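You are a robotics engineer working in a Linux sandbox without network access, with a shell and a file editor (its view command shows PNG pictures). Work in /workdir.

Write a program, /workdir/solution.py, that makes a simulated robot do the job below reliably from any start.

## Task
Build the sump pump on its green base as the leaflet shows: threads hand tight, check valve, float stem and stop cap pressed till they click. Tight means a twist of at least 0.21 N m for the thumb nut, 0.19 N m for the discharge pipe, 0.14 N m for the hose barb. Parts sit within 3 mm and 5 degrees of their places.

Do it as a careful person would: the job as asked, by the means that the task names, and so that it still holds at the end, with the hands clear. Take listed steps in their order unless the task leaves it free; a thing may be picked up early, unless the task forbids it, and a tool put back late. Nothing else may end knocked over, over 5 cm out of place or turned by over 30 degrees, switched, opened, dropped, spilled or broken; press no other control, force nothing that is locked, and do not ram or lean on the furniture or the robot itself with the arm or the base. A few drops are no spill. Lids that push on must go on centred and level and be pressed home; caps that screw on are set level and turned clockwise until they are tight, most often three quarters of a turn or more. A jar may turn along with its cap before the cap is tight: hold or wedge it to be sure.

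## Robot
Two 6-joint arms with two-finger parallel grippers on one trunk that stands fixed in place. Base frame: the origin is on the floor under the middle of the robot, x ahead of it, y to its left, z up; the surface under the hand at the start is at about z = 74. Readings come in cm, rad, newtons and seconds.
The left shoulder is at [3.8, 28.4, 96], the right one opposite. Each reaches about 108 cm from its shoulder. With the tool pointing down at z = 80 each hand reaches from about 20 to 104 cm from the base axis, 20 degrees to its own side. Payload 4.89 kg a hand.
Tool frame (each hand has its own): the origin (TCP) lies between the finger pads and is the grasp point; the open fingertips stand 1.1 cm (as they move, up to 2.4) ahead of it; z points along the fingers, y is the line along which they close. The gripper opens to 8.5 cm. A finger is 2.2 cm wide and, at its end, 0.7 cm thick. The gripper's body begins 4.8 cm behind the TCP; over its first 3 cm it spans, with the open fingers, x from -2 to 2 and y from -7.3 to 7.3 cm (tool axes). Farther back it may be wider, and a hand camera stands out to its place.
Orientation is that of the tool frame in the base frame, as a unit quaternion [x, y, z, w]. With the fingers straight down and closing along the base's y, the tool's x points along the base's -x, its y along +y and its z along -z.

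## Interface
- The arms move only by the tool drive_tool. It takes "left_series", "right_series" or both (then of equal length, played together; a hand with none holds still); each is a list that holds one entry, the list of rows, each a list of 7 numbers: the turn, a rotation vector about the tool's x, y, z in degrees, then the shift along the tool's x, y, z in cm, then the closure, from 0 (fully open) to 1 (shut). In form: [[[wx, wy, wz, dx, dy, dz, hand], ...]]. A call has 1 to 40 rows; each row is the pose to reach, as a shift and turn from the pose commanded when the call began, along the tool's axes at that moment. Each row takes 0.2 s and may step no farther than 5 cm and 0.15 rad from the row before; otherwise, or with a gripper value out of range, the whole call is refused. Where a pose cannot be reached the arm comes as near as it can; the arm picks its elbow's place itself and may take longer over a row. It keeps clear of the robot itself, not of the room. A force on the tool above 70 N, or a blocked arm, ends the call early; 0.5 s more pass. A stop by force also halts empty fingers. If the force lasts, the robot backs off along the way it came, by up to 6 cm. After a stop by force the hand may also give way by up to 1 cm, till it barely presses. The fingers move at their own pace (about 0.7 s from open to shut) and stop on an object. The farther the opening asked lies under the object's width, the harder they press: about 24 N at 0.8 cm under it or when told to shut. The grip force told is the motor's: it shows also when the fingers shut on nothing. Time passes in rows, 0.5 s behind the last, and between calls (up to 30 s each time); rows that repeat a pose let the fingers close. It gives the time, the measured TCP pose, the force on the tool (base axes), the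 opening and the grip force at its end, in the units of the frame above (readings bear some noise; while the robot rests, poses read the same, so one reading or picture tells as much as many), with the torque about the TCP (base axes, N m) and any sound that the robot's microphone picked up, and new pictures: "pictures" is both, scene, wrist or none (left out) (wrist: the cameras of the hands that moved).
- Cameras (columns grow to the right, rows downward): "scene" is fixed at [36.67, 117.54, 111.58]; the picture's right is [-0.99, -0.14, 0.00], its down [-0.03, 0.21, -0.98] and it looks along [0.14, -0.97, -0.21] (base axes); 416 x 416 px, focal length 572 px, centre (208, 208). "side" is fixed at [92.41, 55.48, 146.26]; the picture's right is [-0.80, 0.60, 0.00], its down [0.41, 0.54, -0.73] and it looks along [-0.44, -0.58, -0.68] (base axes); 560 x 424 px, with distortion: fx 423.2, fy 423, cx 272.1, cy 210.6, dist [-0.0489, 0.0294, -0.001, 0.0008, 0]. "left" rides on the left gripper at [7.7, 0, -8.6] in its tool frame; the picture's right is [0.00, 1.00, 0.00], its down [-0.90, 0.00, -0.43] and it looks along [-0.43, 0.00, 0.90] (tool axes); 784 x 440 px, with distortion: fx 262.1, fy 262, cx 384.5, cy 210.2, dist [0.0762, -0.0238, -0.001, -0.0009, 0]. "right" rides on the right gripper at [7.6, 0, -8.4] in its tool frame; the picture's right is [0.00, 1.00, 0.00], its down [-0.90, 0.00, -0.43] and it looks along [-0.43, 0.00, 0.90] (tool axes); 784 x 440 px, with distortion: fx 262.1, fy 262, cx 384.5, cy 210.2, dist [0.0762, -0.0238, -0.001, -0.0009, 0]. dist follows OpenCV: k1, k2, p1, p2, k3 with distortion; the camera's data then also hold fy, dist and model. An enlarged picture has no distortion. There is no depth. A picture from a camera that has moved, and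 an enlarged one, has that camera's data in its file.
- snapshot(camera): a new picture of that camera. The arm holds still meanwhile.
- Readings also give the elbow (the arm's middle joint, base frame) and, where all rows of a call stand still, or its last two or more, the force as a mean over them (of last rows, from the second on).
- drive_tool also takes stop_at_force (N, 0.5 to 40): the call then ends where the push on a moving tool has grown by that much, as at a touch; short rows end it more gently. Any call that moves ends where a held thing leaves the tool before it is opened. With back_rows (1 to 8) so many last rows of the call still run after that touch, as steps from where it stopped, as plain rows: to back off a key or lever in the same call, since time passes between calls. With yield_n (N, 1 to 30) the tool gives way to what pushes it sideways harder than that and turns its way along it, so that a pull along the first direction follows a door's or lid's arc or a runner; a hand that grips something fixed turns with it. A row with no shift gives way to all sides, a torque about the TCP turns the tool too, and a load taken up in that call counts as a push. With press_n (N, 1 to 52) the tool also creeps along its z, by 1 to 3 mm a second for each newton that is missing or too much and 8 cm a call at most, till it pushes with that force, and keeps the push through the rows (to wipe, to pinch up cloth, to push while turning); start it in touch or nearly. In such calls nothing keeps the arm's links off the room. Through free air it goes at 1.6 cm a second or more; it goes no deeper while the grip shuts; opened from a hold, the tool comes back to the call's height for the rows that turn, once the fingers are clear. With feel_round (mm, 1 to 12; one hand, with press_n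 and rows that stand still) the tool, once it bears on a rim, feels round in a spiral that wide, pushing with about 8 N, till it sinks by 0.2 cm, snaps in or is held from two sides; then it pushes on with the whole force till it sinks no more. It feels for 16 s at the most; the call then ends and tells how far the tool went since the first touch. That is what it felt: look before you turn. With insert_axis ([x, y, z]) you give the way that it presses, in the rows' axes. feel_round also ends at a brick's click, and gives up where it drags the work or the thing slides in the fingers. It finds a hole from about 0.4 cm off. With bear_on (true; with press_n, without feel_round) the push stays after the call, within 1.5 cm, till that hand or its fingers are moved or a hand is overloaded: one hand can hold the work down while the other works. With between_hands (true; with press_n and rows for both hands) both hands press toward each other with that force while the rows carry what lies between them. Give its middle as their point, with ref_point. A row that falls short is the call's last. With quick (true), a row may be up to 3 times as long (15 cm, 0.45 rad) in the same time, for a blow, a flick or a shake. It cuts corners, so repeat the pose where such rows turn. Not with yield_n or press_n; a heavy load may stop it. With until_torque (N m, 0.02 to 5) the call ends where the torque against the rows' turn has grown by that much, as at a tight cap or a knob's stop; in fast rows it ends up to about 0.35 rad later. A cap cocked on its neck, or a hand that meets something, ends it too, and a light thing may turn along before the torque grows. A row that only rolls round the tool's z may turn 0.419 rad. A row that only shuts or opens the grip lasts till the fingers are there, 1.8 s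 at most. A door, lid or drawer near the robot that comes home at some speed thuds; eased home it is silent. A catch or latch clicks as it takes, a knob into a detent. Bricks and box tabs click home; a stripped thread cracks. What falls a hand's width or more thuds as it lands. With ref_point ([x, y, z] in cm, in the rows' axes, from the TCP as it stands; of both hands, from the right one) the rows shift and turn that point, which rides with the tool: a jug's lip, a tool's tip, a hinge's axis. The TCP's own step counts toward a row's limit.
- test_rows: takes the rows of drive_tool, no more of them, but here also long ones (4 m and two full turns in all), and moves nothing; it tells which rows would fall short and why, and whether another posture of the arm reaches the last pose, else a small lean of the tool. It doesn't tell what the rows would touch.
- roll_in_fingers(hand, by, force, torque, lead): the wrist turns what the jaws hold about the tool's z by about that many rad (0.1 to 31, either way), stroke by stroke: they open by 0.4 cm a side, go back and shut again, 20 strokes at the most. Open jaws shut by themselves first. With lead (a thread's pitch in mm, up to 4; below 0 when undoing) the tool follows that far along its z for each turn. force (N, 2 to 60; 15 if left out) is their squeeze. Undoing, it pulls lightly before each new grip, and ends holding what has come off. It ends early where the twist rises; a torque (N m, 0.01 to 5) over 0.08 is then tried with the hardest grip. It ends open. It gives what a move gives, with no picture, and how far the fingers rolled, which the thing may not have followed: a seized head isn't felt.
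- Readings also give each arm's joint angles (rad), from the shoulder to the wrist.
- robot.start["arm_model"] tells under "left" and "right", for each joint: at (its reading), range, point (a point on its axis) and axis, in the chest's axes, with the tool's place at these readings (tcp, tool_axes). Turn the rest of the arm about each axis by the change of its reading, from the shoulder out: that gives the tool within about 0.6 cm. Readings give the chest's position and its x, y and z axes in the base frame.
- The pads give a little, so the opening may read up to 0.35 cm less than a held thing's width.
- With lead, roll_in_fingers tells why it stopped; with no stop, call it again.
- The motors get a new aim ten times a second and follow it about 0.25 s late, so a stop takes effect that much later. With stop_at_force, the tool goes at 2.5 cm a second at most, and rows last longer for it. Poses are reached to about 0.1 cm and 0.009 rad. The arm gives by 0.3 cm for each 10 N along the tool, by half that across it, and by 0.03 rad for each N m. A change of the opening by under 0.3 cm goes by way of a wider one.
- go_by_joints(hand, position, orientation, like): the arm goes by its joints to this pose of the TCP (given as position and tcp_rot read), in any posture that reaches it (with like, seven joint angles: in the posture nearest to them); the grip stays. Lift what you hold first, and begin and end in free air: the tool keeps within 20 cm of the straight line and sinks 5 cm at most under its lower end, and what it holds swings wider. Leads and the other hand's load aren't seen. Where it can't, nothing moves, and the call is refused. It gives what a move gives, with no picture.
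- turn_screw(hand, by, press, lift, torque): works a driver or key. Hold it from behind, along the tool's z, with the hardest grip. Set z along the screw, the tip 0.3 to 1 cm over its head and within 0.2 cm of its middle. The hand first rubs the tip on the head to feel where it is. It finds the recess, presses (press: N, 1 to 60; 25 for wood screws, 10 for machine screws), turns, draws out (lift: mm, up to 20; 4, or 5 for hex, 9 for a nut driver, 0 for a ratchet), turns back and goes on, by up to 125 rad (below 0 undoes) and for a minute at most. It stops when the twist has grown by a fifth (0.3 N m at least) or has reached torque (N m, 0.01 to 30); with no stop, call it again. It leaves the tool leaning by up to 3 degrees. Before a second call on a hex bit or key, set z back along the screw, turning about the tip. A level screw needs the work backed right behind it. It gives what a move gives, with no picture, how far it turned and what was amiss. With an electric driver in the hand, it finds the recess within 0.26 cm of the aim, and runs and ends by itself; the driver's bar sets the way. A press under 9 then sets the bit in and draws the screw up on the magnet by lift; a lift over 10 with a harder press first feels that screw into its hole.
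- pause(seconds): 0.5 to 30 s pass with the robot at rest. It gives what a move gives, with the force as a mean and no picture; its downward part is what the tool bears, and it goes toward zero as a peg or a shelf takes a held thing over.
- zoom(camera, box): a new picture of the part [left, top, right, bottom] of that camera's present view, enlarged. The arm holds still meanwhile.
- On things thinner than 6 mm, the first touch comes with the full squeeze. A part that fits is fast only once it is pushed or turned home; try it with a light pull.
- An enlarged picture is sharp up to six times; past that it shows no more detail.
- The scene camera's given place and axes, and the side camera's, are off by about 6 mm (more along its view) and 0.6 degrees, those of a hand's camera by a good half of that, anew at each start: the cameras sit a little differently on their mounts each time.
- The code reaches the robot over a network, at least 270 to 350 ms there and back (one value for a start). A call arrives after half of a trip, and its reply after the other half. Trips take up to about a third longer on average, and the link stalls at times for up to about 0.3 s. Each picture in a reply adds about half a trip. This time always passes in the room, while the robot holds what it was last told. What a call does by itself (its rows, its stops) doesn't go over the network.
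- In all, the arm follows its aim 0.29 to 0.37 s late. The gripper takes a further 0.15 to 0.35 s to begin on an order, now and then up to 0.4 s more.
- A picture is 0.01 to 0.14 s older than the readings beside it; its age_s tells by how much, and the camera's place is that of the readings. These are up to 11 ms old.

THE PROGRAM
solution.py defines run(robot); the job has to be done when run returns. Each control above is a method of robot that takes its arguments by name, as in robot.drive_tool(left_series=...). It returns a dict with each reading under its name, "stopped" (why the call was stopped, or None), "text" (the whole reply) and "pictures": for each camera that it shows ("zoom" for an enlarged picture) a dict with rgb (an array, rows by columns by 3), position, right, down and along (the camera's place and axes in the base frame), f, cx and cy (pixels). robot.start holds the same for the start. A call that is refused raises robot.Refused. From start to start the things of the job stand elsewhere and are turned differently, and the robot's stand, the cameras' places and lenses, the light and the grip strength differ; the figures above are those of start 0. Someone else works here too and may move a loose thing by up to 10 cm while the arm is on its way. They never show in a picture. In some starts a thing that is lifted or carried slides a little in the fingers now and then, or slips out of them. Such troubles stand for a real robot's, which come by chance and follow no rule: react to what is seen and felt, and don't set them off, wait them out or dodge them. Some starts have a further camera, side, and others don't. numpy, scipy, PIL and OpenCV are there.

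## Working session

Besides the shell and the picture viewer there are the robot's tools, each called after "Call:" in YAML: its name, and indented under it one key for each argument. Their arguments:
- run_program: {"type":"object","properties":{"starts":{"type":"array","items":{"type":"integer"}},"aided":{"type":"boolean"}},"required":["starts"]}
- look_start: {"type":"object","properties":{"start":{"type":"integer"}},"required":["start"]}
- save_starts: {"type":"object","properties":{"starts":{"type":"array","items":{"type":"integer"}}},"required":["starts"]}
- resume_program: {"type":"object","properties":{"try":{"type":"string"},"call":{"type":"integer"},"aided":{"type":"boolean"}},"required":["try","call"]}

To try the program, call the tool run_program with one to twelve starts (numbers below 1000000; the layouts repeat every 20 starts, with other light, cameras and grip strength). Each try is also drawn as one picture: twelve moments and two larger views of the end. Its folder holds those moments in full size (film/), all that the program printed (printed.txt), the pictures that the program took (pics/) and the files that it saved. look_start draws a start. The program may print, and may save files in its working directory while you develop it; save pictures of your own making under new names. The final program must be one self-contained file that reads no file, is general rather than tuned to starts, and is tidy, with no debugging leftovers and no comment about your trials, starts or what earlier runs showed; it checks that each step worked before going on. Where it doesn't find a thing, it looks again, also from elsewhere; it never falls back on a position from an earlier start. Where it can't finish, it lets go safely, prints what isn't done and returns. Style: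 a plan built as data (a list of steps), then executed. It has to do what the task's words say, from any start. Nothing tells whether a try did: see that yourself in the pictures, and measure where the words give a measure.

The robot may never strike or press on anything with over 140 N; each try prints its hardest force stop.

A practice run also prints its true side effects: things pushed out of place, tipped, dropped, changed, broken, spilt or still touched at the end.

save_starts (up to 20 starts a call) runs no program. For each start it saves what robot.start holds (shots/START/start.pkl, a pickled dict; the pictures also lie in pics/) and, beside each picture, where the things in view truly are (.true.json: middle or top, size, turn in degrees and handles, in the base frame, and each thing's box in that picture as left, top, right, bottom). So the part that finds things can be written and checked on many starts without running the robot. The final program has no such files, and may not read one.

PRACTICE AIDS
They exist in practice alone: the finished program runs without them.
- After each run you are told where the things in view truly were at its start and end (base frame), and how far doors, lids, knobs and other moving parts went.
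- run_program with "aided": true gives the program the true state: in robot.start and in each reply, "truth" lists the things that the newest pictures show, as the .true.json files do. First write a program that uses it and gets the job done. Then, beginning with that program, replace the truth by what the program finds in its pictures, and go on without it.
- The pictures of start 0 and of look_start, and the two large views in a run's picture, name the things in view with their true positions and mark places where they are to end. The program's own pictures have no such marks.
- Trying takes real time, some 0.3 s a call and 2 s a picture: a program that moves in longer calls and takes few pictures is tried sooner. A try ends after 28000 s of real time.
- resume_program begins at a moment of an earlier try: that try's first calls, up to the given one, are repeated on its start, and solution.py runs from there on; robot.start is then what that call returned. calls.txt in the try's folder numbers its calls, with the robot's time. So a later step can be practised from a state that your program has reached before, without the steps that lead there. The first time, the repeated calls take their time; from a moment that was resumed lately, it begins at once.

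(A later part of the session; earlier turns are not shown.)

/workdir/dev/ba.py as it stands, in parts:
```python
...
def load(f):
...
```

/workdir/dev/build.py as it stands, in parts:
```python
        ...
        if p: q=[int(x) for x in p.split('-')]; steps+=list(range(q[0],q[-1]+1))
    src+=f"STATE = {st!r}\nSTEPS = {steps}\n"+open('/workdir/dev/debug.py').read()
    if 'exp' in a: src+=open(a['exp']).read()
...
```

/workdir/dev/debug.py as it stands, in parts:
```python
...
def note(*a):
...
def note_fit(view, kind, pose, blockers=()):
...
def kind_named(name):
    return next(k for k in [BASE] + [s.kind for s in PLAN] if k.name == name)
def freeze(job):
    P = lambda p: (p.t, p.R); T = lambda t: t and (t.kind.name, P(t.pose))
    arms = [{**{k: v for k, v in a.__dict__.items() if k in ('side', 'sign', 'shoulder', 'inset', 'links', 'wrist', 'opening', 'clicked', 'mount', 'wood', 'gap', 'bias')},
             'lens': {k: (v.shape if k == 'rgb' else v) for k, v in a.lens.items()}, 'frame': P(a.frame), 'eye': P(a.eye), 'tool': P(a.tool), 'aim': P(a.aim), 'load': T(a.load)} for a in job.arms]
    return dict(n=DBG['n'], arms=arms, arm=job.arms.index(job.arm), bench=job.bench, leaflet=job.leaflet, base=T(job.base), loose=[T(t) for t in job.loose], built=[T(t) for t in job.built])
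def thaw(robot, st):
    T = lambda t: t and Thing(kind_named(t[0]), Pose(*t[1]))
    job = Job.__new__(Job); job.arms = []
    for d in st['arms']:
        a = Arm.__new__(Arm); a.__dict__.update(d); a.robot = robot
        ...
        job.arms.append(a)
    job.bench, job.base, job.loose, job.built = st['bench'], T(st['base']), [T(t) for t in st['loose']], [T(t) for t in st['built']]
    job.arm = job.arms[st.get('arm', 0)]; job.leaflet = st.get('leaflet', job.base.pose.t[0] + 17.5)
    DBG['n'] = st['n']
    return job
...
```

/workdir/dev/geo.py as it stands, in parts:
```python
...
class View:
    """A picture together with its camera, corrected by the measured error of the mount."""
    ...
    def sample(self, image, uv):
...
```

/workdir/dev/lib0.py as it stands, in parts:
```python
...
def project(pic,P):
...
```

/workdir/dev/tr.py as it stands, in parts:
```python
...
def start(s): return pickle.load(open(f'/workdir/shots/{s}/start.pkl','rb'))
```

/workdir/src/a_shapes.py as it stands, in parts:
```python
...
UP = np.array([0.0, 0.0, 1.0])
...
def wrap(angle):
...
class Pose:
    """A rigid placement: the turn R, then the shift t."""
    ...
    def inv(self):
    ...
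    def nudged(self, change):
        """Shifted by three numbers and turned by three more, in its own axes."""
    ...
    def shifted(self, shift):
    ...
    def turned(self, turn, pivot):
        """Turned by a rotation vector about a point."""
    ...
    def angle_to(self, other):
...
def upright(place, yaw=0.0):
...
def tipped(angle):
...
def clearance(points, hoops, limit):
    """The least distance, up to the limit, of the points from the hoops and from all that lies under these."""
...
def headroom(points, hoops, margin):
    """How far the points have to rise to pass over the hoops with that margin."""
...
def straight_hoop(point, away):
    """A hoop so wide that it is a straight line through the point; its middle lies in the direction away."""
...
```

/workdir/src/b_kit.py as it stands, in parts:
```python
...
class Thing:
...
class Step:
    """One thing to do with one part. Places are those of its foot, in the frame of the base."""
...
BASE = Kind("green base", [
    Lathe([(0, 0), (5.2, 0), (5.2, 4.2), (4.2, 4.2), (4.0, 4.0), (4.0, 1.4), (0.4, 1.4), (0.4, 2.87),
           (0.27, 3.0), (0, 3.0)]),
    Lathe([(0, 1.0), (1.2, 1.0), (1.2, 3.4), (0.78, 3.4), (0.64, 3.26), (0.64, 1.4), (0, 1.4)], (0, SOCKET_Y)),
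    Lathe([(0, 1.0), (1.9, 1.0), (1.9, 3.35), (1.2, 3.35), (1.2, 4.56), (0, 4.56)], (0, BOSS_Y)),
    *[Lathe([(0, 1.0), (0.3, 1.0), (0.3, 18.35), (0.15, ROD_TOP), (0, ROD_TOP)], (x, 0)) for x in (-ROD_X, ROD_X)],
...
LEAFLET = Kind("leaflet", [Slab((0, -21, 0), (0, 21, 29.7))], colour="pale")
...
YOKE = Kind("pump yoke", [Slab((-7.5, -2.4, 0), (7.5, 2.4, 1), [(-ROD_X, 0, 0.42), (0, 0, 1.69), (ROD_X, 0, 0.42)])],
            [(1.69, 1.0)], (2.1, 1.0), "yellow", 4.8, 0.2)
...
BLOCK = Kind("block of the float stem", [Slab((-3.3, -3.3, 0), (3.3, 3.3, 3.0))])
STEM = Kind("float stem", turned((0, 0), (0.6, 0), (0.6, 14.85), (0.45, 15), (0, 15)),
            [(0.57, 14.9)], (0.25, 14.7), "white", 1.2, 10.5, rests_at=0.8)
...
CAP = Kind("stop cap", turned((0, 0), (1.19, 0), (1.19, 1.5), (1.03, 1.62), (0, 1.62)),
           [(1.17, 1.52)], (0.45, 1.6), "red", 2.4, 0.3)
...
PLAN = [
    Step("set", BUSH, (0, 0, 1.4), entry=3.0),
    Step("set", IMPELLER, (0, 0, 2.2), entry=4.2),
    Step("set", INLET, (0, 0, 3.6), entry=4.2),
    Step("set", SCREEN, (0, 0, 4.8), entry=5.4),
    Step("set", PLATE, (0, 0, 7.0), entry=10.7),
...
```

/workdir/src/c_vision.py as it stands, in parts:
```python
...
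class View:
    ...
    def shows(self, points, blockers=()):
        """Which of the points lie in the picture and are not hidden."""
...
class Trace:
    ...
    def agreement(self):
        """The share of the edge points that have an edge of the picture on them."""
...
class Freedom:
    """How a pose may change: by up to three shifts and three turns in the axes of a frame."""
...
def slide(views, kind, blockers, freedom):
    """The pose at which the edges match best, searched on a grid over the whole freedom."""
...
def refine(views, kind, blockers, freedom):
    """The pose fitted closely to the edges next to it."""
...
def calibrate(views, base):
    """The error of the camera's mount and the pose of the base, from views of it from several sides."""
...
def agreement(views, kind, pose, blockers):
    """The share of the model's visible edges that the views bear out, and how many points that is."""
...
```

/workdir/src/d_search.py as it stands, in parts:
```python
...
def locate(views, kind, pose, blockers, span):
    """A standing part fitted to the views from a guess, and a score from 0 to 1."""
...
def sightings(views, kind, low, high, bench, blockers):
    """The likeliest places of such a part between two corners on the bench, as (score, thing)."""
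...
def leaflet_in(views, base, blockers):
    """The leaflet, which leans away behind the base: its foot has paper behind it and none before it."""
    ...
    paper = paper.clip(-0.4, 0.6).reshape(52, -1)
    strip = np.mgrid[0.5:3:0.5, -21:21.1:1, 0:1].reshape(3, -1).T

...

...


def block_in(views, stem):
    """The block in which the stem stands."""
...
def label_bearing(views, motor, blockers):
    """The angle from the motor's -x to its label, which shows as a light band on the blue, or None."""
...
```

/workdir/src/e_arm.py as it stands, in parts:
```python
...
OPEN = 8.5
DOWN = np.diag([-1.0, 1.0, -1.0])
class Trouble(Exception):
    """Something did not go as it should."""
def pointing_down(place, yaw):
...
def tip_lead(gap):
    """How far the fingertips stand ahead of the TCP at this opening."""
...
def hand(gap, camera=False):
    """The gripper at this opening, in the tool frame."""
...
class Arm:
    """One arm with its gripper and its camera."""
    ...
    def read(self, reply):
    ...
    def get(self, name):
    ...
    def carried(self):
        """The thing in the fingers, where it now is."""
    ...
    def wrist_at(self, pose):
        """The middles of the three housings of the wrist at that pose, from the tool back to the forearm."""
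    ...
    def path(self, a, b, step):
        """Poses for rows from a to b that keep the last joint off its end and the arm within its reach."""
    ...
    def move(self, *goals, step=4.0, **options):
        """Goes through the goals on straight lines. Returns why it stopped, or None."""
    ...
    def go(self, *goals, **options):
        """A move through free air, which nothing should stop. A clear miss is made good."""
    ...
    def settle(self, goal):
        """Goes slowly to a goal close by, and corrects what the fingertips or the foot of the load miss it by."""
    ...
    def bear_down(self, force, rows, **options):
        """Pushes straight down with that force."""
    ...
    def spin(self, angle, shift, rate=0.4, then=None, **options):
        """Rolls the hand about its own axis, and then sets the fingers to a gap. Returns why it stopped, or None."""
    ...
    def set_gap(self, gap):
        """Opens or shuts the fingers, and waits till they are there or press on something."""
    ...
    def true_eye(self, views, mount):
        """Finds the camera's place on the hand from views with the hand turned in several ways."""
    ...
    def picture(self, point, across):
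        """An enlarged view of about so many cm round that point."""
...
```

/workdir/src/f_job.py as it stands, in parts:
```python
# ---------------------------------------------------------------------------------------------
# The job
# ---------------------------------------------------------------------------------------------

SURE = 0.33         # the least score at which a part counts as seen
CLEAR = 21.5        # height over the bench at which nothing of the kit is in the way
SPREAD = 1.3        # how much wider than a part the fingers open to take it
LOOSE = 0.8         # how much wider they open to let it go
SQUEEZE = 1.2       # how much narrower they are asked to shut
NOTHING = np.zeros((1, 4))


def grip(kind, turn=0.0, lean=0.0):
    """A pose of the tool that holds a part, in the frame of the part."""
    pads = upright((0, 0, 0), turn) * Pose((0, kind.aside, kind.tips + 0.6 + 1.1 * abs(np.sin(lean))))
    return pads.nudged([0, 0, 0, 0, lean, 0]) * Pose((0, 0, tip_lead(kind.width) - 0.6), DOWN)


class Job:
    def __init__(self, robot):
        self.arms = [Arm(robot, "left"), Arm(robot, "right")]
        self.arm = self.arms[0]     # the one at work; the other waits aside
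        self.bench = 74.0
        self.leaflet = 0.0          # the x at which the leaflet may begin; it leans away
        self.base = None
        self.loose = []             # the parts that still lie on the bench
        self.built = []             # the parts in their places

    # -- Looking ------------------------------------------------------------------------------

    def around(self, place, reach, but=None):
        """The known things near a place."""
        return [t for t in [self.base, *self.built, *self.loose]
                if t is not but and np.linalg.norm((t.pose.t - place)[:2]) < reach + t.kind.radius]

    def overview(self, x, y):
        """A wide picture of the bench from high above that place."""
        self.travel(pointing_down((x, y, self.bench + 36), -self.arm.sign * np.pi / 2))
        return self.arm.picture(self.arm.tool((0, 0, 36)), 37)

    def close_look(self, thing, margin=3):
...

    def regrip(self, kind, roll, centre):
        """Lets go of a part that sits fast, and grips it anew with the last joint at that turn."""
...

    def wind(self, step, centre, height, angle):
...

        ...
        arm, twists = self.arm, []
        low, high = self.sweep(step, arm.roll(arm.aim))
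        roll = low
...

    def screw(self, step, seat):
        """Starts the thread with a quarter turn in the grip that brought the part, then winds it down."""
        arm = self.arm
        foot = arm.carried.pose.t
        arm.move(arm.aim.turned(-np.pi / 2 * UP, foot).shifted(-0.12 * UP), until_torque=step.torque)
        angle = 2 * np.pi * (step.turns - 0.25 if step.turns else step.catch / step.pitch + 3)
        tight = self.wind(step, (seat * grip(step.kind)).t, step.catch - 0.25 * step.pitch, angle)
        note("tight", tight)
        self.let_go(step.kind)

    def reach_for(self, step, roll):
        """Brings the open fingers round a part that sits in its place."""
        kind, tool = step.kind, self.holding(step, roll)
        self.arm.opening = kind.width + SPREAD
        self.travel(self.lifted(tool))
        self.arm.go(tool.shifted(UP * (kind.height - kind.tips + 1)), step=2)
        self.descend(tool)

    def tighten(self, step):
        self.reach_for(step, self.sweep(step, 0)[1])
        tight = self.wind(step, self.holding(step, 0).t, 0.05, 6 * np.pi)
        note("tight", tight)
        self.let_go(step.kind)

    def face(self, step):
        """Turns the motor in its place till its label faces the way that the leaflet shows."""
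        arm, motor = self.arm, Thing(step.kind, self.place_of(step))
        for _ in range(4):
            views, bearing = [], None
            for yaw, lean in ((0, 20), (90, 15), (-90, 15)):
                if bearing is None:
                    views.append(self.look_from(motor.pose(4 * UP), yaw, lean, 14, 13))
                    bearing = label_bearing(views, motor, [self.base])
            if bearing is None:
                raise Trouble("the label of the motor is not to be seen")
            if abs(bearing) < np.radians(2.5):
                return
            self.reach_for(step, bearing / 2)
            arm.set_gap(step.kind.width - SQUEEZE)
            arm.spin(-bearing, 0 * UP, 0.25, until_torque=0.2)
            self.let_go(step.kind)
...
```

View /tmp/a.png

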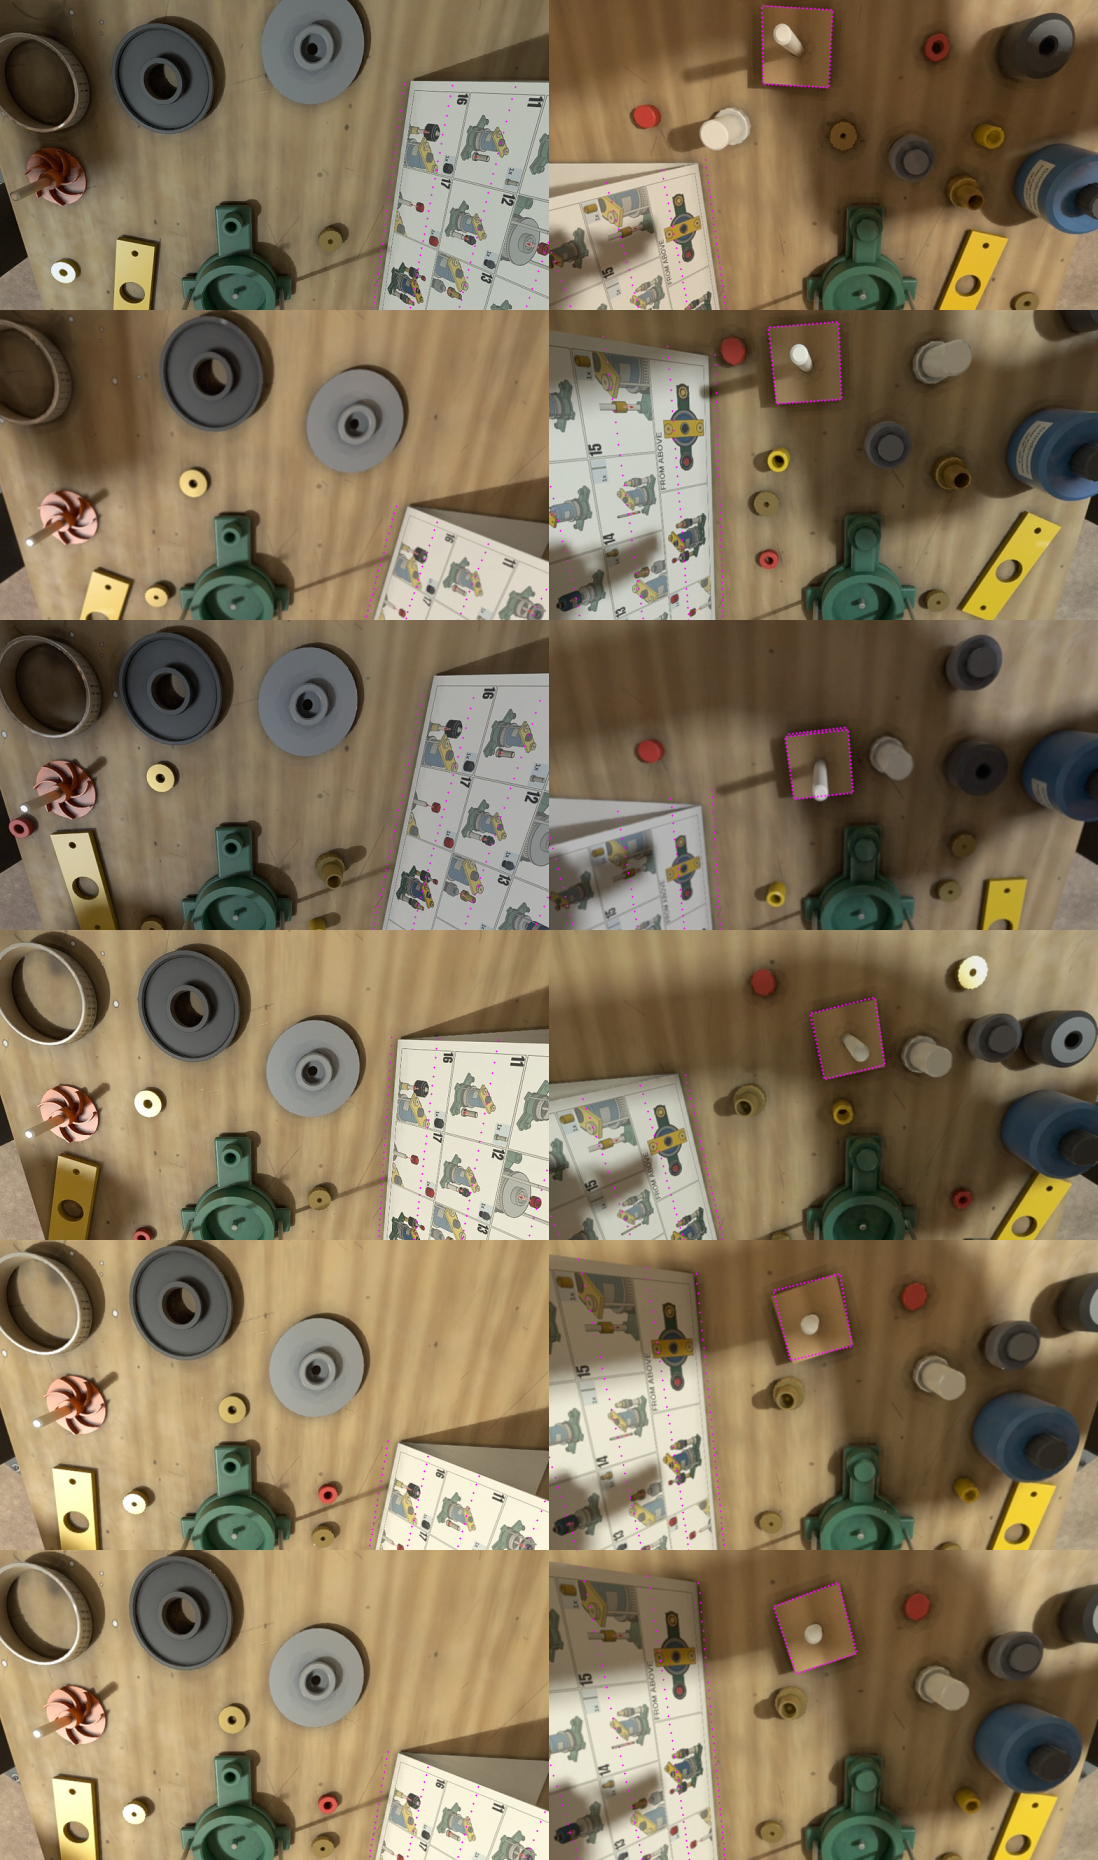

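```bash
cd /workdir; sed -i 's/strip = np.mgrid\[0.5:3:0.5, /strip = np.mgrid[0.3:1.4:0.5, /' src/d_search.py
python3 - <<'E'
s=open('/workdir/src/f_job.py').read()
def part(a,b): return s[s.index(a):s.index(b)]
wind=part('    def regrip(','    def screw(')
open('/workdir/src/f_site.py','w').write('''# ---------------------------------------------------------------------------------------------
# What stands where, and how the hands get at it
# ---------------------------------------------------------------------------------------------

SPREAD = 1.3        # how much wider than a part the fingers open to take it
LOOSE = 0.8         # how much wider they open to let it go
SQUEEZE = 1.2       # how much narrower they are asked to shut
HOUSING = 5.5       # radius of the housings of the wrist
FLATTEST = 1.1      # the greatest angle between the fingers and the vertical


def grip(kind, turn=0.0, lean=0.0):
    """A pose of the tool that holds a part, in the frame of the part."""
    pads = upright((0, 0, 0), turn) * Pose((0, kind.aside, kind.tips + 0.6 + 0.6 * abs(np.sin(lean))))
    return pads * tipped(lean) * Pose((0, 0, tip_lead(kind.width) - 0.6), DOWN)


def turns_of(kind):
    return np.arange(0, 2 * np.pi, np.pi if kind is YOKE else np.pi / 12)


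class Site:
    """The bench with all that is known to be on it."""

    def __init__(self, base):
        self.base = base
        self.bench = base.pose.t[2]
        self.fixtures = []          # things that stay as they are
        self.loose = []             # the parts that are not yet in their places
        self.built = []             # the parts in their places
        self.failed = []            # poses of the tool at which something went wrong

    @property
    def things(self):
        return [self.base, *self.fixtures, *self.built, *self.loose]

    def missing(self):
        """The kinds of the parts whose whereabouts are not known."""
        known = Counter(part.kind for part in self.built + self.loose)
        return list((Counter(step.kind for step in PLAN if step.entry) - known).elements())

    def around(self, place, reach, but=None):
        """The things near a place."""
        return [t for t in self.things
                if t is not but and np.linalg.norm((t.middle - place)[:2]) < reach + t.kind.radius]

    def hoops(self, but=None):
        """The hoops of all things, and of the other work on both sides of the kit."""
        sides = [straight_hoop(self.base.pose((0, y + np.sign(y) * d, 8 + d)), (0, np.sign(y), 0))
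                 for y in (37, -42) for d in range(8)]
        return np.vstack([t.hoops for t in self.things if t is not but] + sides)

    def place_of(self, step):
        return self.base.pose * Pose(step.at)

    def in_the_way(self, step):
        """The hoops of all but what lies right under the fingers at the place of this step."""
        place, hoops = self.place_of(step).t, self.hoops()
        if step.how == "aside":
            return hoops
        off = np.linalg.norm(hoops[:, :2] - place[:2], axis=1)
        under = (off < 8) & (hoops[:, 2] < place[2] + step.kind.tips + step.early + 1)
        return hoops[(off > 1) & ~under]

    def room(self, arm, tool, gap, hoops):
        """How far the hand and the wrist at that pose stay from the hoops and from the bench."""
        points, wrist = hand(gap, camera=True).points, arm.wrist_at(tool)
        return min(clearance(tool(points), hoops, 2.5), clearance(wrist, hoops, HOUSING + 2.5) - HOUSING,
                   tool(points[points[:, 2] < -2])[:, 2].min() - self.bench, wrist[:, 2].min() - HOUSING - self.bench)

    def strain(self, arm, tool, gap, hoops, rise):
        """How ill a pose suits: for its slant, and for nearness to things and to the ends of the arm's range."""
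        slant, roll = np.pi - tool.tilt, abs(arm.roll(tool))
        slack = min(arm.slack(tool.shifted(rise * UP)), arm.wrist_at(tool)[:, 0].min() - 14)
        if slant > FLATTEST or roll > 2.85 or slack < 0:
            return np.inf
        room = self.room(arm, tool, gap, hoops)
        failures = sum(np.linalg.norm(tool.t - pose.t) < 3 and tool.angle_to(pose) < 0.5 for pose in self.failed)
        return np.inf if room < 0.25 else (
            (2.5 - room) ** 2 + 40 * max(0.7 - room, 0) + 0.03 * max(15 - slack, 0) + 20 * max(1.5 - slack, 0)
            + 0.1 * roll + 100 * max(roll - 2.6, 0) + 5 * slant + 4 * slant ** 2 + 6 * failures)

    def ways_to_take(self, arm, part, lean):
        """For each turn of a grip with that lean: its strain, the grip, and the grip kept off the bench."""
        kind, hoops, ways = part.kind, self.hoops(but=part), []
        for hold in (grip(kind, turn, lean) for turn in turns_of(kind)):
            tool = part.pose * hold
            tips = tool([(x, y * kind.width / 2, tip_lead(kind.width)) for x in (-1.1, 1.1) for y in (-1.3, 1.3)])
            tool = tool.shifted(UP * max(self.bench + 0.15 - tips[:, 2].min(), 0))
            if abs(tool.R[2, 1]) < (0.15 if 0.8 < part.pose.tilt < 2.4 else 0.6):
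                strain = self.strain(arm, tool, kind.width + SPREAD, hoops, 2.5) + 10 * abs(tool.R[2, 1])
                ways.append((strain, hold, part.pose.inv() * tool))
        return [way for way in ways if way[0] < np.inf]

    def ways_to_leave(self, arm, step, lean):
        """For each turn of a grip with that lean: its strain and the pose of the tool at the place of the step."""
        kind, hoops = step.kind, self.in_the_way(step)
        rest = tipped(step.tilt) * Pose(-UP * kind.height / 2)
        rest = rest.shifted(-UP * rest(kind.points)[:, 2].min())
        tools = [self.place_of(step) * upright((0, 0, 0), turn) * rest * grip(kind, 0, lean) for turn in turns_of(kind)]
        rise = step.entry - step.at[2] - step.early + 1.2
        strains = [self.strain(arm, tool.shifted(step.early * UP), kind.width + LOOSE, hoops, rise) for tool in tools]
        if step.how == "screw":
            strains = [max(strains[j - k] for k in range(7)) if arm.roll(tool) > -1.2 else np.inf
                       for j, tool in enumerate(tools)]
        return [way for way in zip(strains, tools) if way[0] < np.inf]

    def detours(self, part):
        """Steps that put the part down on a free patch of the bench: upright, or else on its side."""
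        kind, hoops = part.kind, self.hoops(but=part)
        spots = np.mgrid[-22:15:2, -28:31:2, 0:1].reshape(3, -1).T
        places = self.base.pose(spots)
        free = abs(cdist(places[:, :2], hoops[:, :2]) - hoops[:, 3]).min(1) - np.hypot(kind.radius, kind.height / 2)
        merit = np.minimum(free, 6) - 0.1 * np.linalg.norm(places - part.middle, axis=1)
        merit[(free < 0.5) | (places[:, 0] < 39)] = -np.inf
        tilts = [0] * (kind is not STEM) + [np.pi / 2, -np.pi / 2] * (part.pose.tilt > 1 and kind.radius < 4.5)
        steps = []
        while len(steps) < 5 * len(tilts) and merit.max() > -np.inf:
            best = spots[np.argmax(merit)]
            steps += [Step("aside", kind, tuple(best), tilt=tilt) for tilt in tilts]
            merit[np.linalg.norm(spots - best, axis=1) < 9] = -np.inf
        return steps

    def choose(self, arms, step, part):
        """The arm, its grip on the part, the step or the detour that it makes, and the pose in which the part ends."""
        kind, best, least = part.kind, None, np.inf
        leans = sorted(0.2 * np.arange(-15, 16), key=abs)
        for goal, lean, arm in product([step, *self.detours(part)], leans, arms):
            extra = 0.02 * max(-arm.sign * part.pose.t[1], 0) + 0.3 * arms.index(arm)
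            if goal is not step:
                extra += 25 if goal.tilt else 10
            elif abs(lean) > (0 if step.how == "screw" else kind.tips / 8):
                continue
            slants = abs(part.pose.tilt - abs(lean)), abs(wrap(goal.tilt + lean))
            if max(slants) > FLATTEST or extra + sum(5 * slant + 4 * slant ** 2 for slant in slants) > least:
                continue
            takes = self.ways_to_take(arm, part, lean)
            leaves = self.ways_to_leave(arm, goal, lean) if takes else []
            for (taken, ideal, hold), (left, tool) in product(takes, leaves):
                cost = extra + taken + left + 0.15 * abs(arm.roll(part.pose * hold) - arm.roll(tool))
                if cost < least:
                    best, least = (arm, hold, goal, tool * ideal.inv()), cost
        if not best:
            raise Trouble(f"no hand can get at the {kind.name}")
        note("choose", best[0].side, round(least, 2), best[2].how, best[2].at, round(best[2].tilt, 1), "take", np.degrees((part.pose * best[1]).yaw).round(), "leave", np.degrees((best[3] * best[1]).yaw).round(), "slants", round(np.pi - (part.pose * best[1]).tilt, 2), round(np.pi - (best[3] * best[1]).tilt, 2), "slack", best[0].slack(part.pose * best[1]).round(1), best[0].slack(best[3] * best[1]).round(1), "room", self.room(best[0], part.pose * best[1], kind.width + SPREAD, self.hoops(but=part)), self.room(best[0], best[3].shifted(best[2].early * UP) * best[1], kind.width + LOOSE, self.in_the_way(best[2])))
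        return best

    def holding(self, arm, step, roll):
        """The pose of the tool that holds the part in its place, with the last joint at that turn."""
        tool = self.place_of(step) * grip(step.kind)
        return tool.turned((roll - arm.roll(tool)) * UP, tool.t)

    def sweep(self, arm, step, near):
        """The turns of the last joint between which the hand can roll about the part; the range next to near."""
        rolls, hoops = np.linspace(-2.8, 2.8, 57), self.in_the_way(step)
        room = np.array([self.room(arm, self.holding(arm, step, roll), step.kind.width + LOOSE, hoops) for roll in rolls])
        clear = room > min(0.7, room.max() - 0.1)
        ranges = np.cumsum(~clear)[clear]
        note("sweep", rolls[clear][ranges == ranges[np.argmin(abs(rolls[clear] - near))]][[0, -1]], room[::4])
        return rolls[clear][ranges == ranges[np.argmin(abs(rolls[clear] - near))]][[0, -1]]

    def side_grip(self, arm, part):
        """A pose from which the hand holds a standing part low down and from the side, or None."""
        hoops = self.hoops()
        hoops = hoops[np.linalg.norm(hoops[:, :2] - part.pose.t[:2], axis=1) > 1]
        tools = [part.pose * grip(replace(part.kind, tips=part.kind.tips - 1), turn, -1.05)
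                 for turn in np.radians(range(0, 360, 5))]
        strains = [max(self.strain(arm, tool.nudged([0, 0, -back, 0, 0, 0]), part.kind.width + SPREAD, hoops, 0)
                       for back in (0, 5)) + 4 * tool.R[0, 2] ** 2 for tool in tools]
        note("side grip", min(strains), tools[np.argmin(strains)].R[:, 2], self.room(arm, tools[np.argmin(strains)], part.kind.width + SPREAD, hoops))
        return tools[np.argmin(strains)] if min(strains) < np.inf else None

    def low_road(self, arm, goal):
        """Poses that take the load up, over and to the goal, no higher than what stands on the way asks for."""
        outline, hoops = arm.outline, self.hoops()
        poses = [arm.aim, *arm.path(arm.aim, goal, 2.0)]
        heights = []
        for pose in poses:
            low = pose.shifted(UP * (self.bench + 4 - pose(outline)[:, 2].min()))
            rise = max(headroom(low(outline), hoops, 2.0), headroom(arm.wrist_at(low), hoops, HOUSING + 2))
            heights.append(low.t[2] + rise)
        heights[0], heights[-1] = max(heights[0], arm.aim.t[2] + 1), max(heights[-1], goal.t[2])
        heights = maximum_filter(heights, 3)
        heights = np.minimum(np.maximum.accumulate(heights), np.maximum.accumulate(heights[::-1])[::-1])
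        return [pose.shifted(UP * (height - pose.t[2])) for pose, height in zip(poses, heights)]


''')
open('/workdir/src/g_job.py','w').write('''# ---------------------------------------------------------------------------------------------
# The job
# ---------------------------------------------------------------------------------------------

SURE = 0.33         # the least score at which a part counts as seen
CLEAR = 21.5        # height over the bench at which nothing of the kit is in the way
TRIES = 10          # for each step


class Job:
    def __init__(self, robot):
        self.arms = [Arm(robot, "left"), Arm(robot, "right")]
        self.arm = self.arms[0]     # the one at work; the other waits aside
        self.bench = 74.0
        self.site = None
        self.origin = None          # where the load was taken from
        self.last_seen = None       # where to look first for a part that has gone astray

    # -- Moving -------------------------------------------------------------------------------

    @property
    def other(self):
        return self.arms[1 - self.arms.index(self.arm)]

    def lifted(self, pose):
        """The pose, raised till the hand is clear of the kit."""
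        return pose.shifted(UP * max(self.bench + CLEAR - pose(self.arm.outline)[:, 2].min(), 0))

    def travel(self, goal):
        """Takes the empty hand up and across, to the goal or to above it."""
        self.arm.go(self.lifted(self.arm.aim), self.lifted(goal))

    def carry(self, pose):
        """Takes the load low and gently to that pose, or to as far above it as the things round it ask for."""
        self.arm.go(*self.site.low_road(self.arm, pose * self.arm.load.pose.inv()), step=2.1)

    def park(self):
        rest = pointing_down((45, 52 * self.arm.sign, self.bench + 36), 0)
        if np.linalg.norm(self.arm.tool.t - rest.t) > 3:
            self.travel(rest)

    def employ(self, arm):
        """Makes this the arm at work, with the other one out of its way."""
        self.arm = arm
        self.arm = self.other
        self.park()
        self.arm = arm

    # -- Looking ------------------------------------------------------------------------------

    def overview(self, x, y):
        """A wide picture of the bench from high above that place."""
        self.arm.opening = OPEN
        self.travel(pointing_down((x, y, self.bench + 36), -self.arm.sign * np.pi / 2))
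        return self.arm.picture(self.arm.tool((0, 0, 36)), 37)

    def close_look(self, thing, margin=3):
        return self.arm.picture(thing.middle, 2 * thing.kind.radius + 0.6 * thing.kind.height + margin)

    def look_from(self, centre, yaw, lean, distance, across):
        """A picture of that point, with the hand turned by yaw and leant to the side of its camera."""
        self.arm.opening = OPEN
        self.travel(upright(centre, yaw) * tipped(-lean) * Pose((0, 0, distance), DOWN))
        return self.arm.picture(centre, across)

    def looks_round(self, centre, distance, across):
        """Pictures of that point from three sides, one after the other."""
        heading = self.arm.heading(centre)
        for roll in np.copysign(2.1, self.arm.roll(self.arm.aim)) * np.array([1, 0, -1]):
            yield self.look_from(centre, heading + roll, 0.25, distance, across)

    def find_base(self):
        """Finds the base and trues the camera on it. Returns its pose as this arm has it, and a wide view."""
        arm = self.arm
        for x, y in ((58, 5), (70, 15), (50, -10), (50, 25), (66, -5)):
            view = self.overview(x, y * arm.sign)
            found = sightings([view], BASE, np.array([40.0, -30.0]), (90, 30), self.bench, [])
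            note("base", [(round(s, 2), t.pose.t) for s, t in found])
            score, base = max(found, key=lambda f: f[0], default=(0, None))
            if score > SURE:
                sides = np.radians([(-90 * arm.sign, 0), (0, 15), (45 * arm.sign, -15), (90 * arm.sign, 0)])
                views = [self.look_from(base.pose(UP * 4), yaw, lean, 21, 19) for yaw, lean in sides]
                pose, mount = calibrate(views, base.pose)
                note("calibrated", pose.t, np.degrees(pose.yaw), mount, agreement(views, BASE, pose, []))
                if agreement(views, BASE, pose, [])[0] > 0.6:
                    arm.true_eye(views, mount)
                    return pose, view
        raise Trouble(f"the {arm.side} camera does not find the green base")

    def survey(self):
        """Trues both arms on the base and finds what stands round it."""
        views = []
        for arm in self.arms:
            self.employ(arm)
            pose, first = self.find_base()
            site = self.site = self.site or Site(Thing(BASE, pose))
            x, y, self.bench = site.base.pose.t
            arm.frame = site.base.pose * pose.inv()
            arm.tool, arm.aim = arm.frame * arm.tool, arm.frame * arm.aim
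            first.camera = arm.frame * first.told.nudged(arm.mount)
            views += [first] + [self.overview(x + dx, y + dy * arm.sign) for dx, dy in ((5, 18), (-12, 20))]
        self.gather(views, site.missing())
        site.fixtures = [leaflet_in(views, site.base.pose, site.things)]
        self.find_strays()
        site.fixtures += [block_in(views, part) for part in site.loose if part.kind is STEM]

    def gather(self, views, kinds):
        """Seeks standing parts of these kinds in the views, and takes the best that do not overlap as loose."""
        site = self.site
        low, high = site.base.pose.t[:2] + (-36, -44), site.base.pose.t[:2] + (32, 38)
        found = [f for kind in dict.fromkeys(kinds) for f in sightings(views, kind, low, high, self.bench, [site.base])]
        for score, part in sorted(found, key=lambda f: -f[0]):
            others = np.vstack([t.hoops for t in site.things])
            inside = np.linalg.norm(others[:, :2] - part.pose.t[:2], axis=1) < others[:, 3] + 0.5
            if score > SURE and part.kind in site.missing() and not inside.any():
                note("found", part.kind.name, round(score, 2), part.pose.t)
                site.loose.append(part)

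    def still_there(self, view, part, span):
        """Measures a loose part anew, and tells whether it is where it was."""
        pose, score = locate([view], part.kind, part.pose, self.site.around(part.middle, 8, but=part), span)
        note("look", part.kind.name, round(score, 2), pose.t - part.pose.t)
        note_fit(view, part.kind, pose)
        if score > SURE:
            part.pose = pose
        return score > SURE

    def seek(self, kind):
        """Looks for a part that is not known: first where it was last seen, then all over the bench."""
        x, y = self.site.base.pose.t[:2]
        near = self.last_seen
        spots = [] if near is None else [near[:2] + d for d in ((0, 0), (-8, 8), (8, -8))]
        count = len(self.site.missing())
        for sx, sy in spots + [(x + dx, y + dy) for dy in (-24, -8, 8, 24) for dx in (-16, 6)]:
            if sy * self.arm.sign < -12:
                self.employ(self.other)
            self.gather([self.overview(min(sx, x + 8), sy)], [kind])
            if len(self.site.missing()) < count:
                return
        raise Trouble(f"the {kind.name} is not to be seen")

    def find_strays(self):
        for kind in self.site.missing():
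            self.seek(kind)

    # -- Taking a part ------------------------------------------------------------------------

    def confirm(self, part, margin, span):
        if not self.still_there(self.close_look(part, margin), part, span):
            self.site.loose.remove(part)
            raise Trouble(f"the {part.kind.name} was not where it had been")

    def descend(self, tool):
        """Feels its way down with open fingers to a grip."""
        arm = self.arm
        if arm.move(tool.shifted(UP), tool.shifted(0.25 * UP), step=0.5, stop_at_force=5):
            raise Trouble("the fingers met something on their way down")
        arm.aim = arm.aim.shifted(0.6 * (arm.tool.t - arm.aim.t))
        arm.move(tool, stop_at_force=5)

    def take(self, part, hold):
        """Grips a loose part."""
        arm, kind, site = self.arm, part.kind, self.site
        self.last_seen = part.middle
        arm.opening = kind.width + SPREAD
        self.travel(part.pose * hold)
        self.confirm(part, 11, 0.8)
        site.failed.append(part.pose * hold)
        above = part.points[:, 2].max() + 2.5 - (part.pose * hold)((0, 0, tip_lead(kind.width)))[2]
        arm.go((part.pose * hold).shifted(UP * above), step=2.5)
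        self.confirm(part, 3, 0.3)
        self.descend(part.pose * hold)
        arm.set_gap(kind.width - SQUEEZE)
        if not (-0.45 < arm.gap - kind.width < 0.3 and self.still_there(self.close_look(part), part, 0.3)):
            raise Trouble(f"the fingers did not shut on the {kind.name}")
        site.failed.pop()
        site.loose.remove(part)
        arm.load, self.origin = Thing(kind, arm.tool.inv() * part.pose), part.pose
        note("held", arm.load.pose.t - hold.inv().t)

    # -- Bringing it to its place -------------------------------------------------------------

    def measure_grip(self, view):
        """Looks whether the part has slid in the fingers, and if so measures how it sits now."""
        arm = self.arm
        kind, blockers = arm.load.kind, self.site.around(arm.tool.t, 8)
        pose = slide([view], kind, blockers, Freedom(arm.carried.pose, (0.2, 0, 0.6, 0, 0, 0), arm.tool))
        pose = refine([view], kind, blockers, Freedom(pose, (0.1, 0.1, 0.1, 0.01, 0.03, 0), arm.tool))
        before, after = (agreement([view], kind, p, blockers)[0] for p in (arm.carried.pose, pose))
        note("in hand", before, after, "moved", (arm.tool.inv() * pose).t - arm.load.pose.t, np.degrees(Rot.from_matrix((arm.tool.inv() * pose).R @ arm.load.pose.R.T).as_rotvec()))
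        note_fit(view, kind, arm.carried.pose)
        if after > before + 0.15:
            arm.load.pose = arm.tool.inv() * pose
            note_fit(view, kind, pose)

    def measure_seat(self, view, step, seat):
        """The seat as the work shows it in this view."""
        target = next((t for t in self.site.built if t.kind is step.onto), self.site.base)
        blockers = [self.arm.carried, *self.site.around(seat.t, 8, but=target)]
        pose = refine([view], target.kind, blockers, Freedom(target.pose, (0.2, 0.2, 0, 0, 0, 0)))
        share, count = agreement([view], target.kind, pose, blockers)
        note("seat", round(share, 2), count, pose.t - target.pose.t)
        note_fit(view, target.kind, pose, blockers)
        return seat.shifted(pose.t - target.pose.t) if share > SURE and count > 30 else seat

    def bring(self, step, seat):
        """Carries the part to just above its entry. Returns the seat as measured there."""
        arm, above = self.arm, seat.shifted(UP * (step.entry - step.at[2] + 1.5))
        self.carry(above)
        if arm.carried.pose.t[2] > above.t[2] + 3:
            self.measure_grip(self.close_look(arm.carried))
            arm.go(Pose((*above.t[:2], arm.carried.pose.t[2]), above.R) * arm.load.pose.inv(),
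                   above * arm.load.pose.inv(), step=1.5)
        view = self.close_look(arm.carried, 7)
        self.measure_grip(view)
        return self.measure_seat(view, step, seat)

    def lower(self, step, seat):
        """Lowers the part till it bears where it should."""
        def at(height):
            return seat.shifted(height * UP) * arm.load.pose.inv()

        def too_high():
            return (arm.carried.pose.t - seat.t)[2] > step.early + step.catch + 0.3

        arm = self.arm
        arm.clicked = False
        arm.settle(at(min(step.entry + 0.5 - step.at[2], (arm.carried.pose.t - seat.t)[2])))
        note("over", arm.carried.pose.t - seat.t)
        arm.move(at(step.early if step.early else -0.3), step=0.25, stop_at_force=8)
        note("lowered", arm.carried.pose.t - seat.t)
        if too_high():
            arm.bear_down(12, 3, feel_round=3)
            note("felt", arm.carried.pose.t - seat.t)
        if too_high():
            raise Trouble(f"the {step.kind.name} does not go into its place")

    def let_go(self, kind):
        """Opens the fingers and draws them up from the part."""
        arm = self.arm
        arm.load = None
        arm.set_gap(kind.width + LOOSE)
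        arm.go(arm.aim.shifted(UP * 1.5), step=0.5)
        arm.go(arm.aim.shifted(UP * (kind.height - kind.tips + 2)), step=2)

    def put_down(self, pose):
        """Sets the load down at that pose, outside the work."""
        arm, kind = self.arm, self.arm.load.kind
        self.carry(pose.shifted(UP * 2))
        self.measure_grip(self.close_look(arm.carried))
        tool = pose * arm.load.pose.inv()
        arm.go(tool.shifted(UP * (arm.aim.t[2] - tool.t[2])))
        arm.move(tool.shifted(-0.3 * UP), step=0.5, stop_at_force=4)
        self.let_go(kind)
        self.site.loose += [Thing(kind, pose)] * bool(pose.tilt < 0.1)

    def inspect(self, step, seat):
        """Looks whether the part sits in its place."""
        kind = step.kind
        view = self.close_look(Thing(kind, seat))
        self.arm.aim = self.arm.tool
        blockers = self.site.around(seat.t, 8)
        pose = slide([view], kind, blockers, Freedom(seat, (0, 0, 1.5, 0, 0, 0)))
        pose = refine([view], kind, blockers, Freedom(pose, (0.05, 0.05, 0.3, 0.01, 0.01, 0)))
        note("inspect", agreement([view], kind, seat, blockers), agreement([view], kind, pose, blockers), pose.t - seat.t, np.degrees(pose.tilt))
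        note_fit(view, kind, pose, blockers)
        self.site.built.append(Thing(kind, seat))

    # -- Making it fast -----------------------------------------------------------------------

    def press(self, step, seat):
        """Presses the part till it clicks: in the grip, and failing that from above with the shut fingertips."""
        arm, kind = self.arm, step.kind
        if not arm.clicked:
            arm.bear_down(20, 8)
            note("pressed", arm.carried.pose.t - seat.t)
        self.let_go(kind)
        for force in (28, 45):
            if not arm.clicked:
                top = pointing_down(seat(UP * (kind.height + tip_lead(0))), arm.aim.yaw)
                arm.set_gap(0)
                arm.settle(top.shifted(UP * 1.8))
                arm.move(top, step=0.25, stop_at_force=6)
                arm.bear_down(force, 8)
                note("pushed", arm.tool.t - top.t)
                arm.opening = kind.width + LOOSE
                arm.go(arm.aim.shifted(UP * 3.5), step=1)

'''+wind.replace('self.sweep(step, arm.roll(arm.aim))','self.site.sweep(arm, step, arm.roll(arm.aim))')+'''    def screw(self, step, seat):
        """Starts the thread with a quarter turn in the grip that brought the part, then winds it down."""
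        arm = self.arm
        foot, arm.load = arm.carried.pose.t, None
        arm.move(arm.aim.turned(-np.pi / 2 * UP, foot).shifted(-0.12 * UP), until_torque=step.torque)
        angle = 2 * np.pi * (step.turns - 0.25 if step.turns else step.catch / step.pitch + 3)
        tight = self.wind(step, (seat * grip(step.kind)).t, step.catch - 0.25 * step.pitch, angle)
        note("tight", tight)
        self.let_go(step.kind)
        if not (tight or step.turns):
            raise Trouble(f"the {step.kind.name} does not get tight")

    def reach_for(self, step, roll):
        """Brings the open fingers round a part that sits in its place."""
        kind, tool = step.kind, self.site.holding(self.arm, step, roll)
        self.arm.opening = kind.width + SPREAD
        self.travel(tool)
        self.arm.go(tool.shifted(UP * (kind.height - kind.tips + 1)), step=2)
        self.descend(tool)

    def steady(self, kind):
        """Has the right hand hold a built part from the side, where there is room, and leaves the left one at work."""
        self.employ(self.arms[1])
        arm, part = self.arm, next(t for t in self.site.built if t.kind is kind)
        tool = self.site.side_grip(arm, part)
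        if tool:
            back = tool.nudged([0, 0, -5, 0, 0, 0])
            arm.opening = kind.width + SPREAD
            self.travel(back)
            arm.go(back.shifted(UP * 6), step=2)
            if arm.move(back, tool, step=0.5, stop_at_force=6):
                self.site.failed.append(tool)
                raise Trouble(f"the fingers met something on their way to the {kind.name}")
            arm.settle(tool)
            arm.set_gap(kind.width - SQUEEZE)
            self.site.fixtures.append(Thing(hand(arm.gap, camera=True), arm.tool))
            self.arm = self.other

    def unhand(self):
        """Takes the right hand off the part that it held."""
        if self.site.fixtures[-1].kind.name == "hand":
            self.site.fixtures.pop()
            self.park()
            self.arm = self.arms[1]
            self.arm.set_gap(self.arm.gap + SPREAD)
            self.arm.go(self.arm.aim.nudged([0, 0, -5, 0, 0, 0]), step=1)

    def tighten(self, step):
        if step.onto:
            self.steady(step.onto)
        self.reach_for(step, self.site.sweep(self.arm, step, 0)[1])
        tight = self.wind(step, self.site.holding(self.arm, step, 0).t, 0.05, 6 * np.pi)
        note("tight", tight)
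        self.let_go(step.kind)
        self.unhand()
        if not tight:
            raise Trouble(f"the {step.kind.name} does not get tight")

    def face(self, step):
        """Turns the motor in its place till its label faces the way that the leaflet shows."""
        arm, motor = self.arm, Thing(step.kind, self.site.place_of(step))
        views = [self.look_from(motor.pose(4 * UP), 0, 0.35, 14, 13)]
        more = self.looks_round(motor.pose(4 * UP), 14, 13)
        while (bearing := label_bearing(views, motor, [self.site.base])) is None:
            views.append(next(more, None))
            if views[-1] is None:
                raise Trouble("the label of the motor is not to be seen")
        if abs(bearing) < np.radians(2.5):
            return True
        self.reach_for(step, bearing / 2)
        arm.set_gap(step.kind.width - SQUEEZE)
        arm.spin(-bearing, 0 * UP, 0.25, until_torque=0.2)
        self.let_go(step.kind)
        return False

    # -- Steps --------------------------------------------------------------------------------

    def fit(self, step):
        """Brings a part into its place and makes it fast. Returns False after a detour."""
        place = self.site.place_of(step).t
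        part = min((p for p in self.site.loose if p.kind is step.kind), key=lambda p: np.linalg.norm(p.pose.t - place))
        arm, hold, goal, seat = self.site.choose([self.arm, self.other], step, part)
        self.employ(arm)
        self.take(part, hold)
        if goal is not step:
            self.put_down(seat)
            return False
        seat = self.bring(step, seat)
        self.lower(step, seat)
        if step.how == "screw":
            self.screw(step, seat)
        elif step.how == "click":
            self.press(step, seat)
        else:
            self.let_go(step.kind)
        self.inspect(step, seat)
        return True

    def perform(self, step):
        for attempt in range(4):
            try:
                self.find_strays()
                if {"face": self.face, "tighten": self.tighten}.get(step.how, self.fit)(step) is not False:
                    return
            except Trouble as trouble:
                note("TROUBLE", trouble)
                self.last_seen = self.arm.tool.t
                if self.arm.load or attempt == 3:
                    raise
                self.arm.set_gap(self.arm.gap + LOOSE)

''')
E
rm src/f_job.py
python3 - <<'E'
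s=open('/workdir/dev/debug.py').read()
s=s.replace('for k in [BASE] + [s.kind','for k in [BASE, BLOCK, LEAFLET] + [s.kind')
s=s.replace("bench=job.bench, leaflet=job.leaflet, base=T(job.base), loose=[T(t) for t in job.loose], built=[T(t) for t in job.built])",
 "bench=job.bench, base=T(job.site.base), loose=[T(t) for t in job.site.loose], built=[T(t) for t in job.site.built], fixtures=[T(t) for t in job.site.fixtures[:2]], last_seen=job.last_seen)")
s=s.replace("""    job.bench, job.base, job.loose, job.built = st['bench'], T(st['base']), [T(t) for t in st['loose']], [T(t) for t in st['built']]
    job.arm = job.arms[st.get('arm', 0)]; job.leaflet = st.get('leaflet', job.base.pose.t[0] + 17.5)
""","""    job.site = site = Site(T(st['base'])); job.bench, site.loose, site.built = st['bench'], [T(t) for t in st['loose']], [T(t) for t in st['built']]
    site.fixtures = [T(t) for t in st.get('fixtures', [])]; job.last_seen = st.get('last_seen'); job.origin = None
    job.arm = job.arms[st.get('arm', 0)]
""")
open('/workdir/dev/debug.py','w').write(s)
s=open('/workdir/dev/build.py').read().replace('-18','-19'); open('/workdir/dev/build.py','w').write(s)
E
cat > dev/t_sites.py <<'E'
"""builds a Site for each of the 20 layouts from the start pictures and the truth"""
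exec(open('/workdir/dev/common.py').read())
L=pickle.load(open('/workdir/dev/layouts.pkl','rb')); out=[]
for s in range(20):
    st=start(s); base=Thing(BASE,Pose((*L[s][0],74)))
    loose=[Thing(kind_named(n),upright((c[0],c[1],74+kind_named(n).rests_at),np.radians(y+90) if n=='pump yoke' else 0)) for n,c,y in L[s][1]]
    vs=[View(st['pictures'][k],Pose(),np.zeros(6)) for k in ('left','right')]
    for v,k in zip(vs,('left','right')):
        v.blockers=[Thing(hand(8.5),pointing_down(st[k+'_position'],0))]
        v.wood=np.median(v.sample(v.project(base.pose(np.mgrid[-12:12,-25:25,0:1].reshape(3,-1).T))[None])[0],0)
    lf=leaflet_in(vs,base.pose,loose+[base]); stem=[t for t in loose if t.kind is STEM][0]
    bl=Thing(BLOCK,upright(stem.pose.t-0.8*UP,np.radians([y for n,c,y in L[s][1] if n=='float stem'][0])))
    f=[x for x in sightings(vs,CAP,base.pose.t[:2]+(-36,-44),base.pose.t[:2]+(32,38),74,[base]) if all(np.linalg.norm(x[1].pose.t-t.pose.t)>2 for t in loose)]
    sc,cap=max(f,key=lambda x:x[0],default=(0,None))
    print(s,lf.pose.t-base.pose.t,np.degrees(lf.pose.yaw).round(),round(sc,2),cap and cap.pose.t-base.pose.t)
    if sc>0.25: loose.append(cap)
    T=lambda t:(t.kind.name,(t.pose.t,t.pose.R))
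    out.append((T(base),[T(t) for t in loose],[T(lf),T(bl)]))
pickle.dump(out,open('/workdir/dev/sites.pkl','wb'))
E
python3 dev/t_sites.py
```

```text
0 [18.5 -9.   0. ] -4.0 0.22 [ -4.24 -27.97   0.  ]
1 [20.  1.  0.] 4.0 0.57 [ 11.15 -28.2    0.  ]
2 [19.5  4.   0. ] -0.0 0.32 [ 23.73 -21.21   0.  ]
3 [19.  7.  0.] -2.0 0.52 [ 12.2  -13.78   0.  ]
4 [19.  0.  0.] -2.0 0.34 [ -4.6  -29.01   0.  ]
5 [19. -8.  0.] -6.0 0.21 [ 13.62 -29.23   0.  ]
6 [18.5  3.   0. ] -2.0 0.33 [  5.77 -20.06   0.  ]
7 [20.  2.  0.] -0.0 0.42 [-13.91   5.07   0.  ]
8 [19.5  7.   0. ] -2.0 0.42 [ 24.04 -20.21   0.  ]
9 [20.5  0.   0. ] -2.0 0.58 [-12.56  -7.4    0.  ]
10 [19.5 -5.   0. ] -2.0 0 None
11 [20.  2.  0.] 4.0 0.58 [ 14.88 -28.1    0.  ]
12 [17.5  0.   0. ] 2.0 0.33 [14.45 -2.09  0.  ]
13 [19.5 -6.   0. ] -2.0 0.56 [12.19 -5.38  0.  ]
14 [19.5 11.   0. ] -0.0 0.54 [  7.33 -22.43   0.  ]
15 [17.5  6.   0. ] 2.0 0.35 [ 17.72 -23.56   0.  ]
16 [19.5  0.   0. ] -4.0 0.37 [10.77 -5.66  0.  ]
17 [19.5  4.   0. ] 4.0 0.37 [ -2.86 -21.48   0.  ]
18 [21. -1.  0.] 2.0 0.41 [ -4.29 -20.91   0.  ]
19 [18.5  8.   0. ] 2.0 0.38 [11.38 11.56  0.  ]
```

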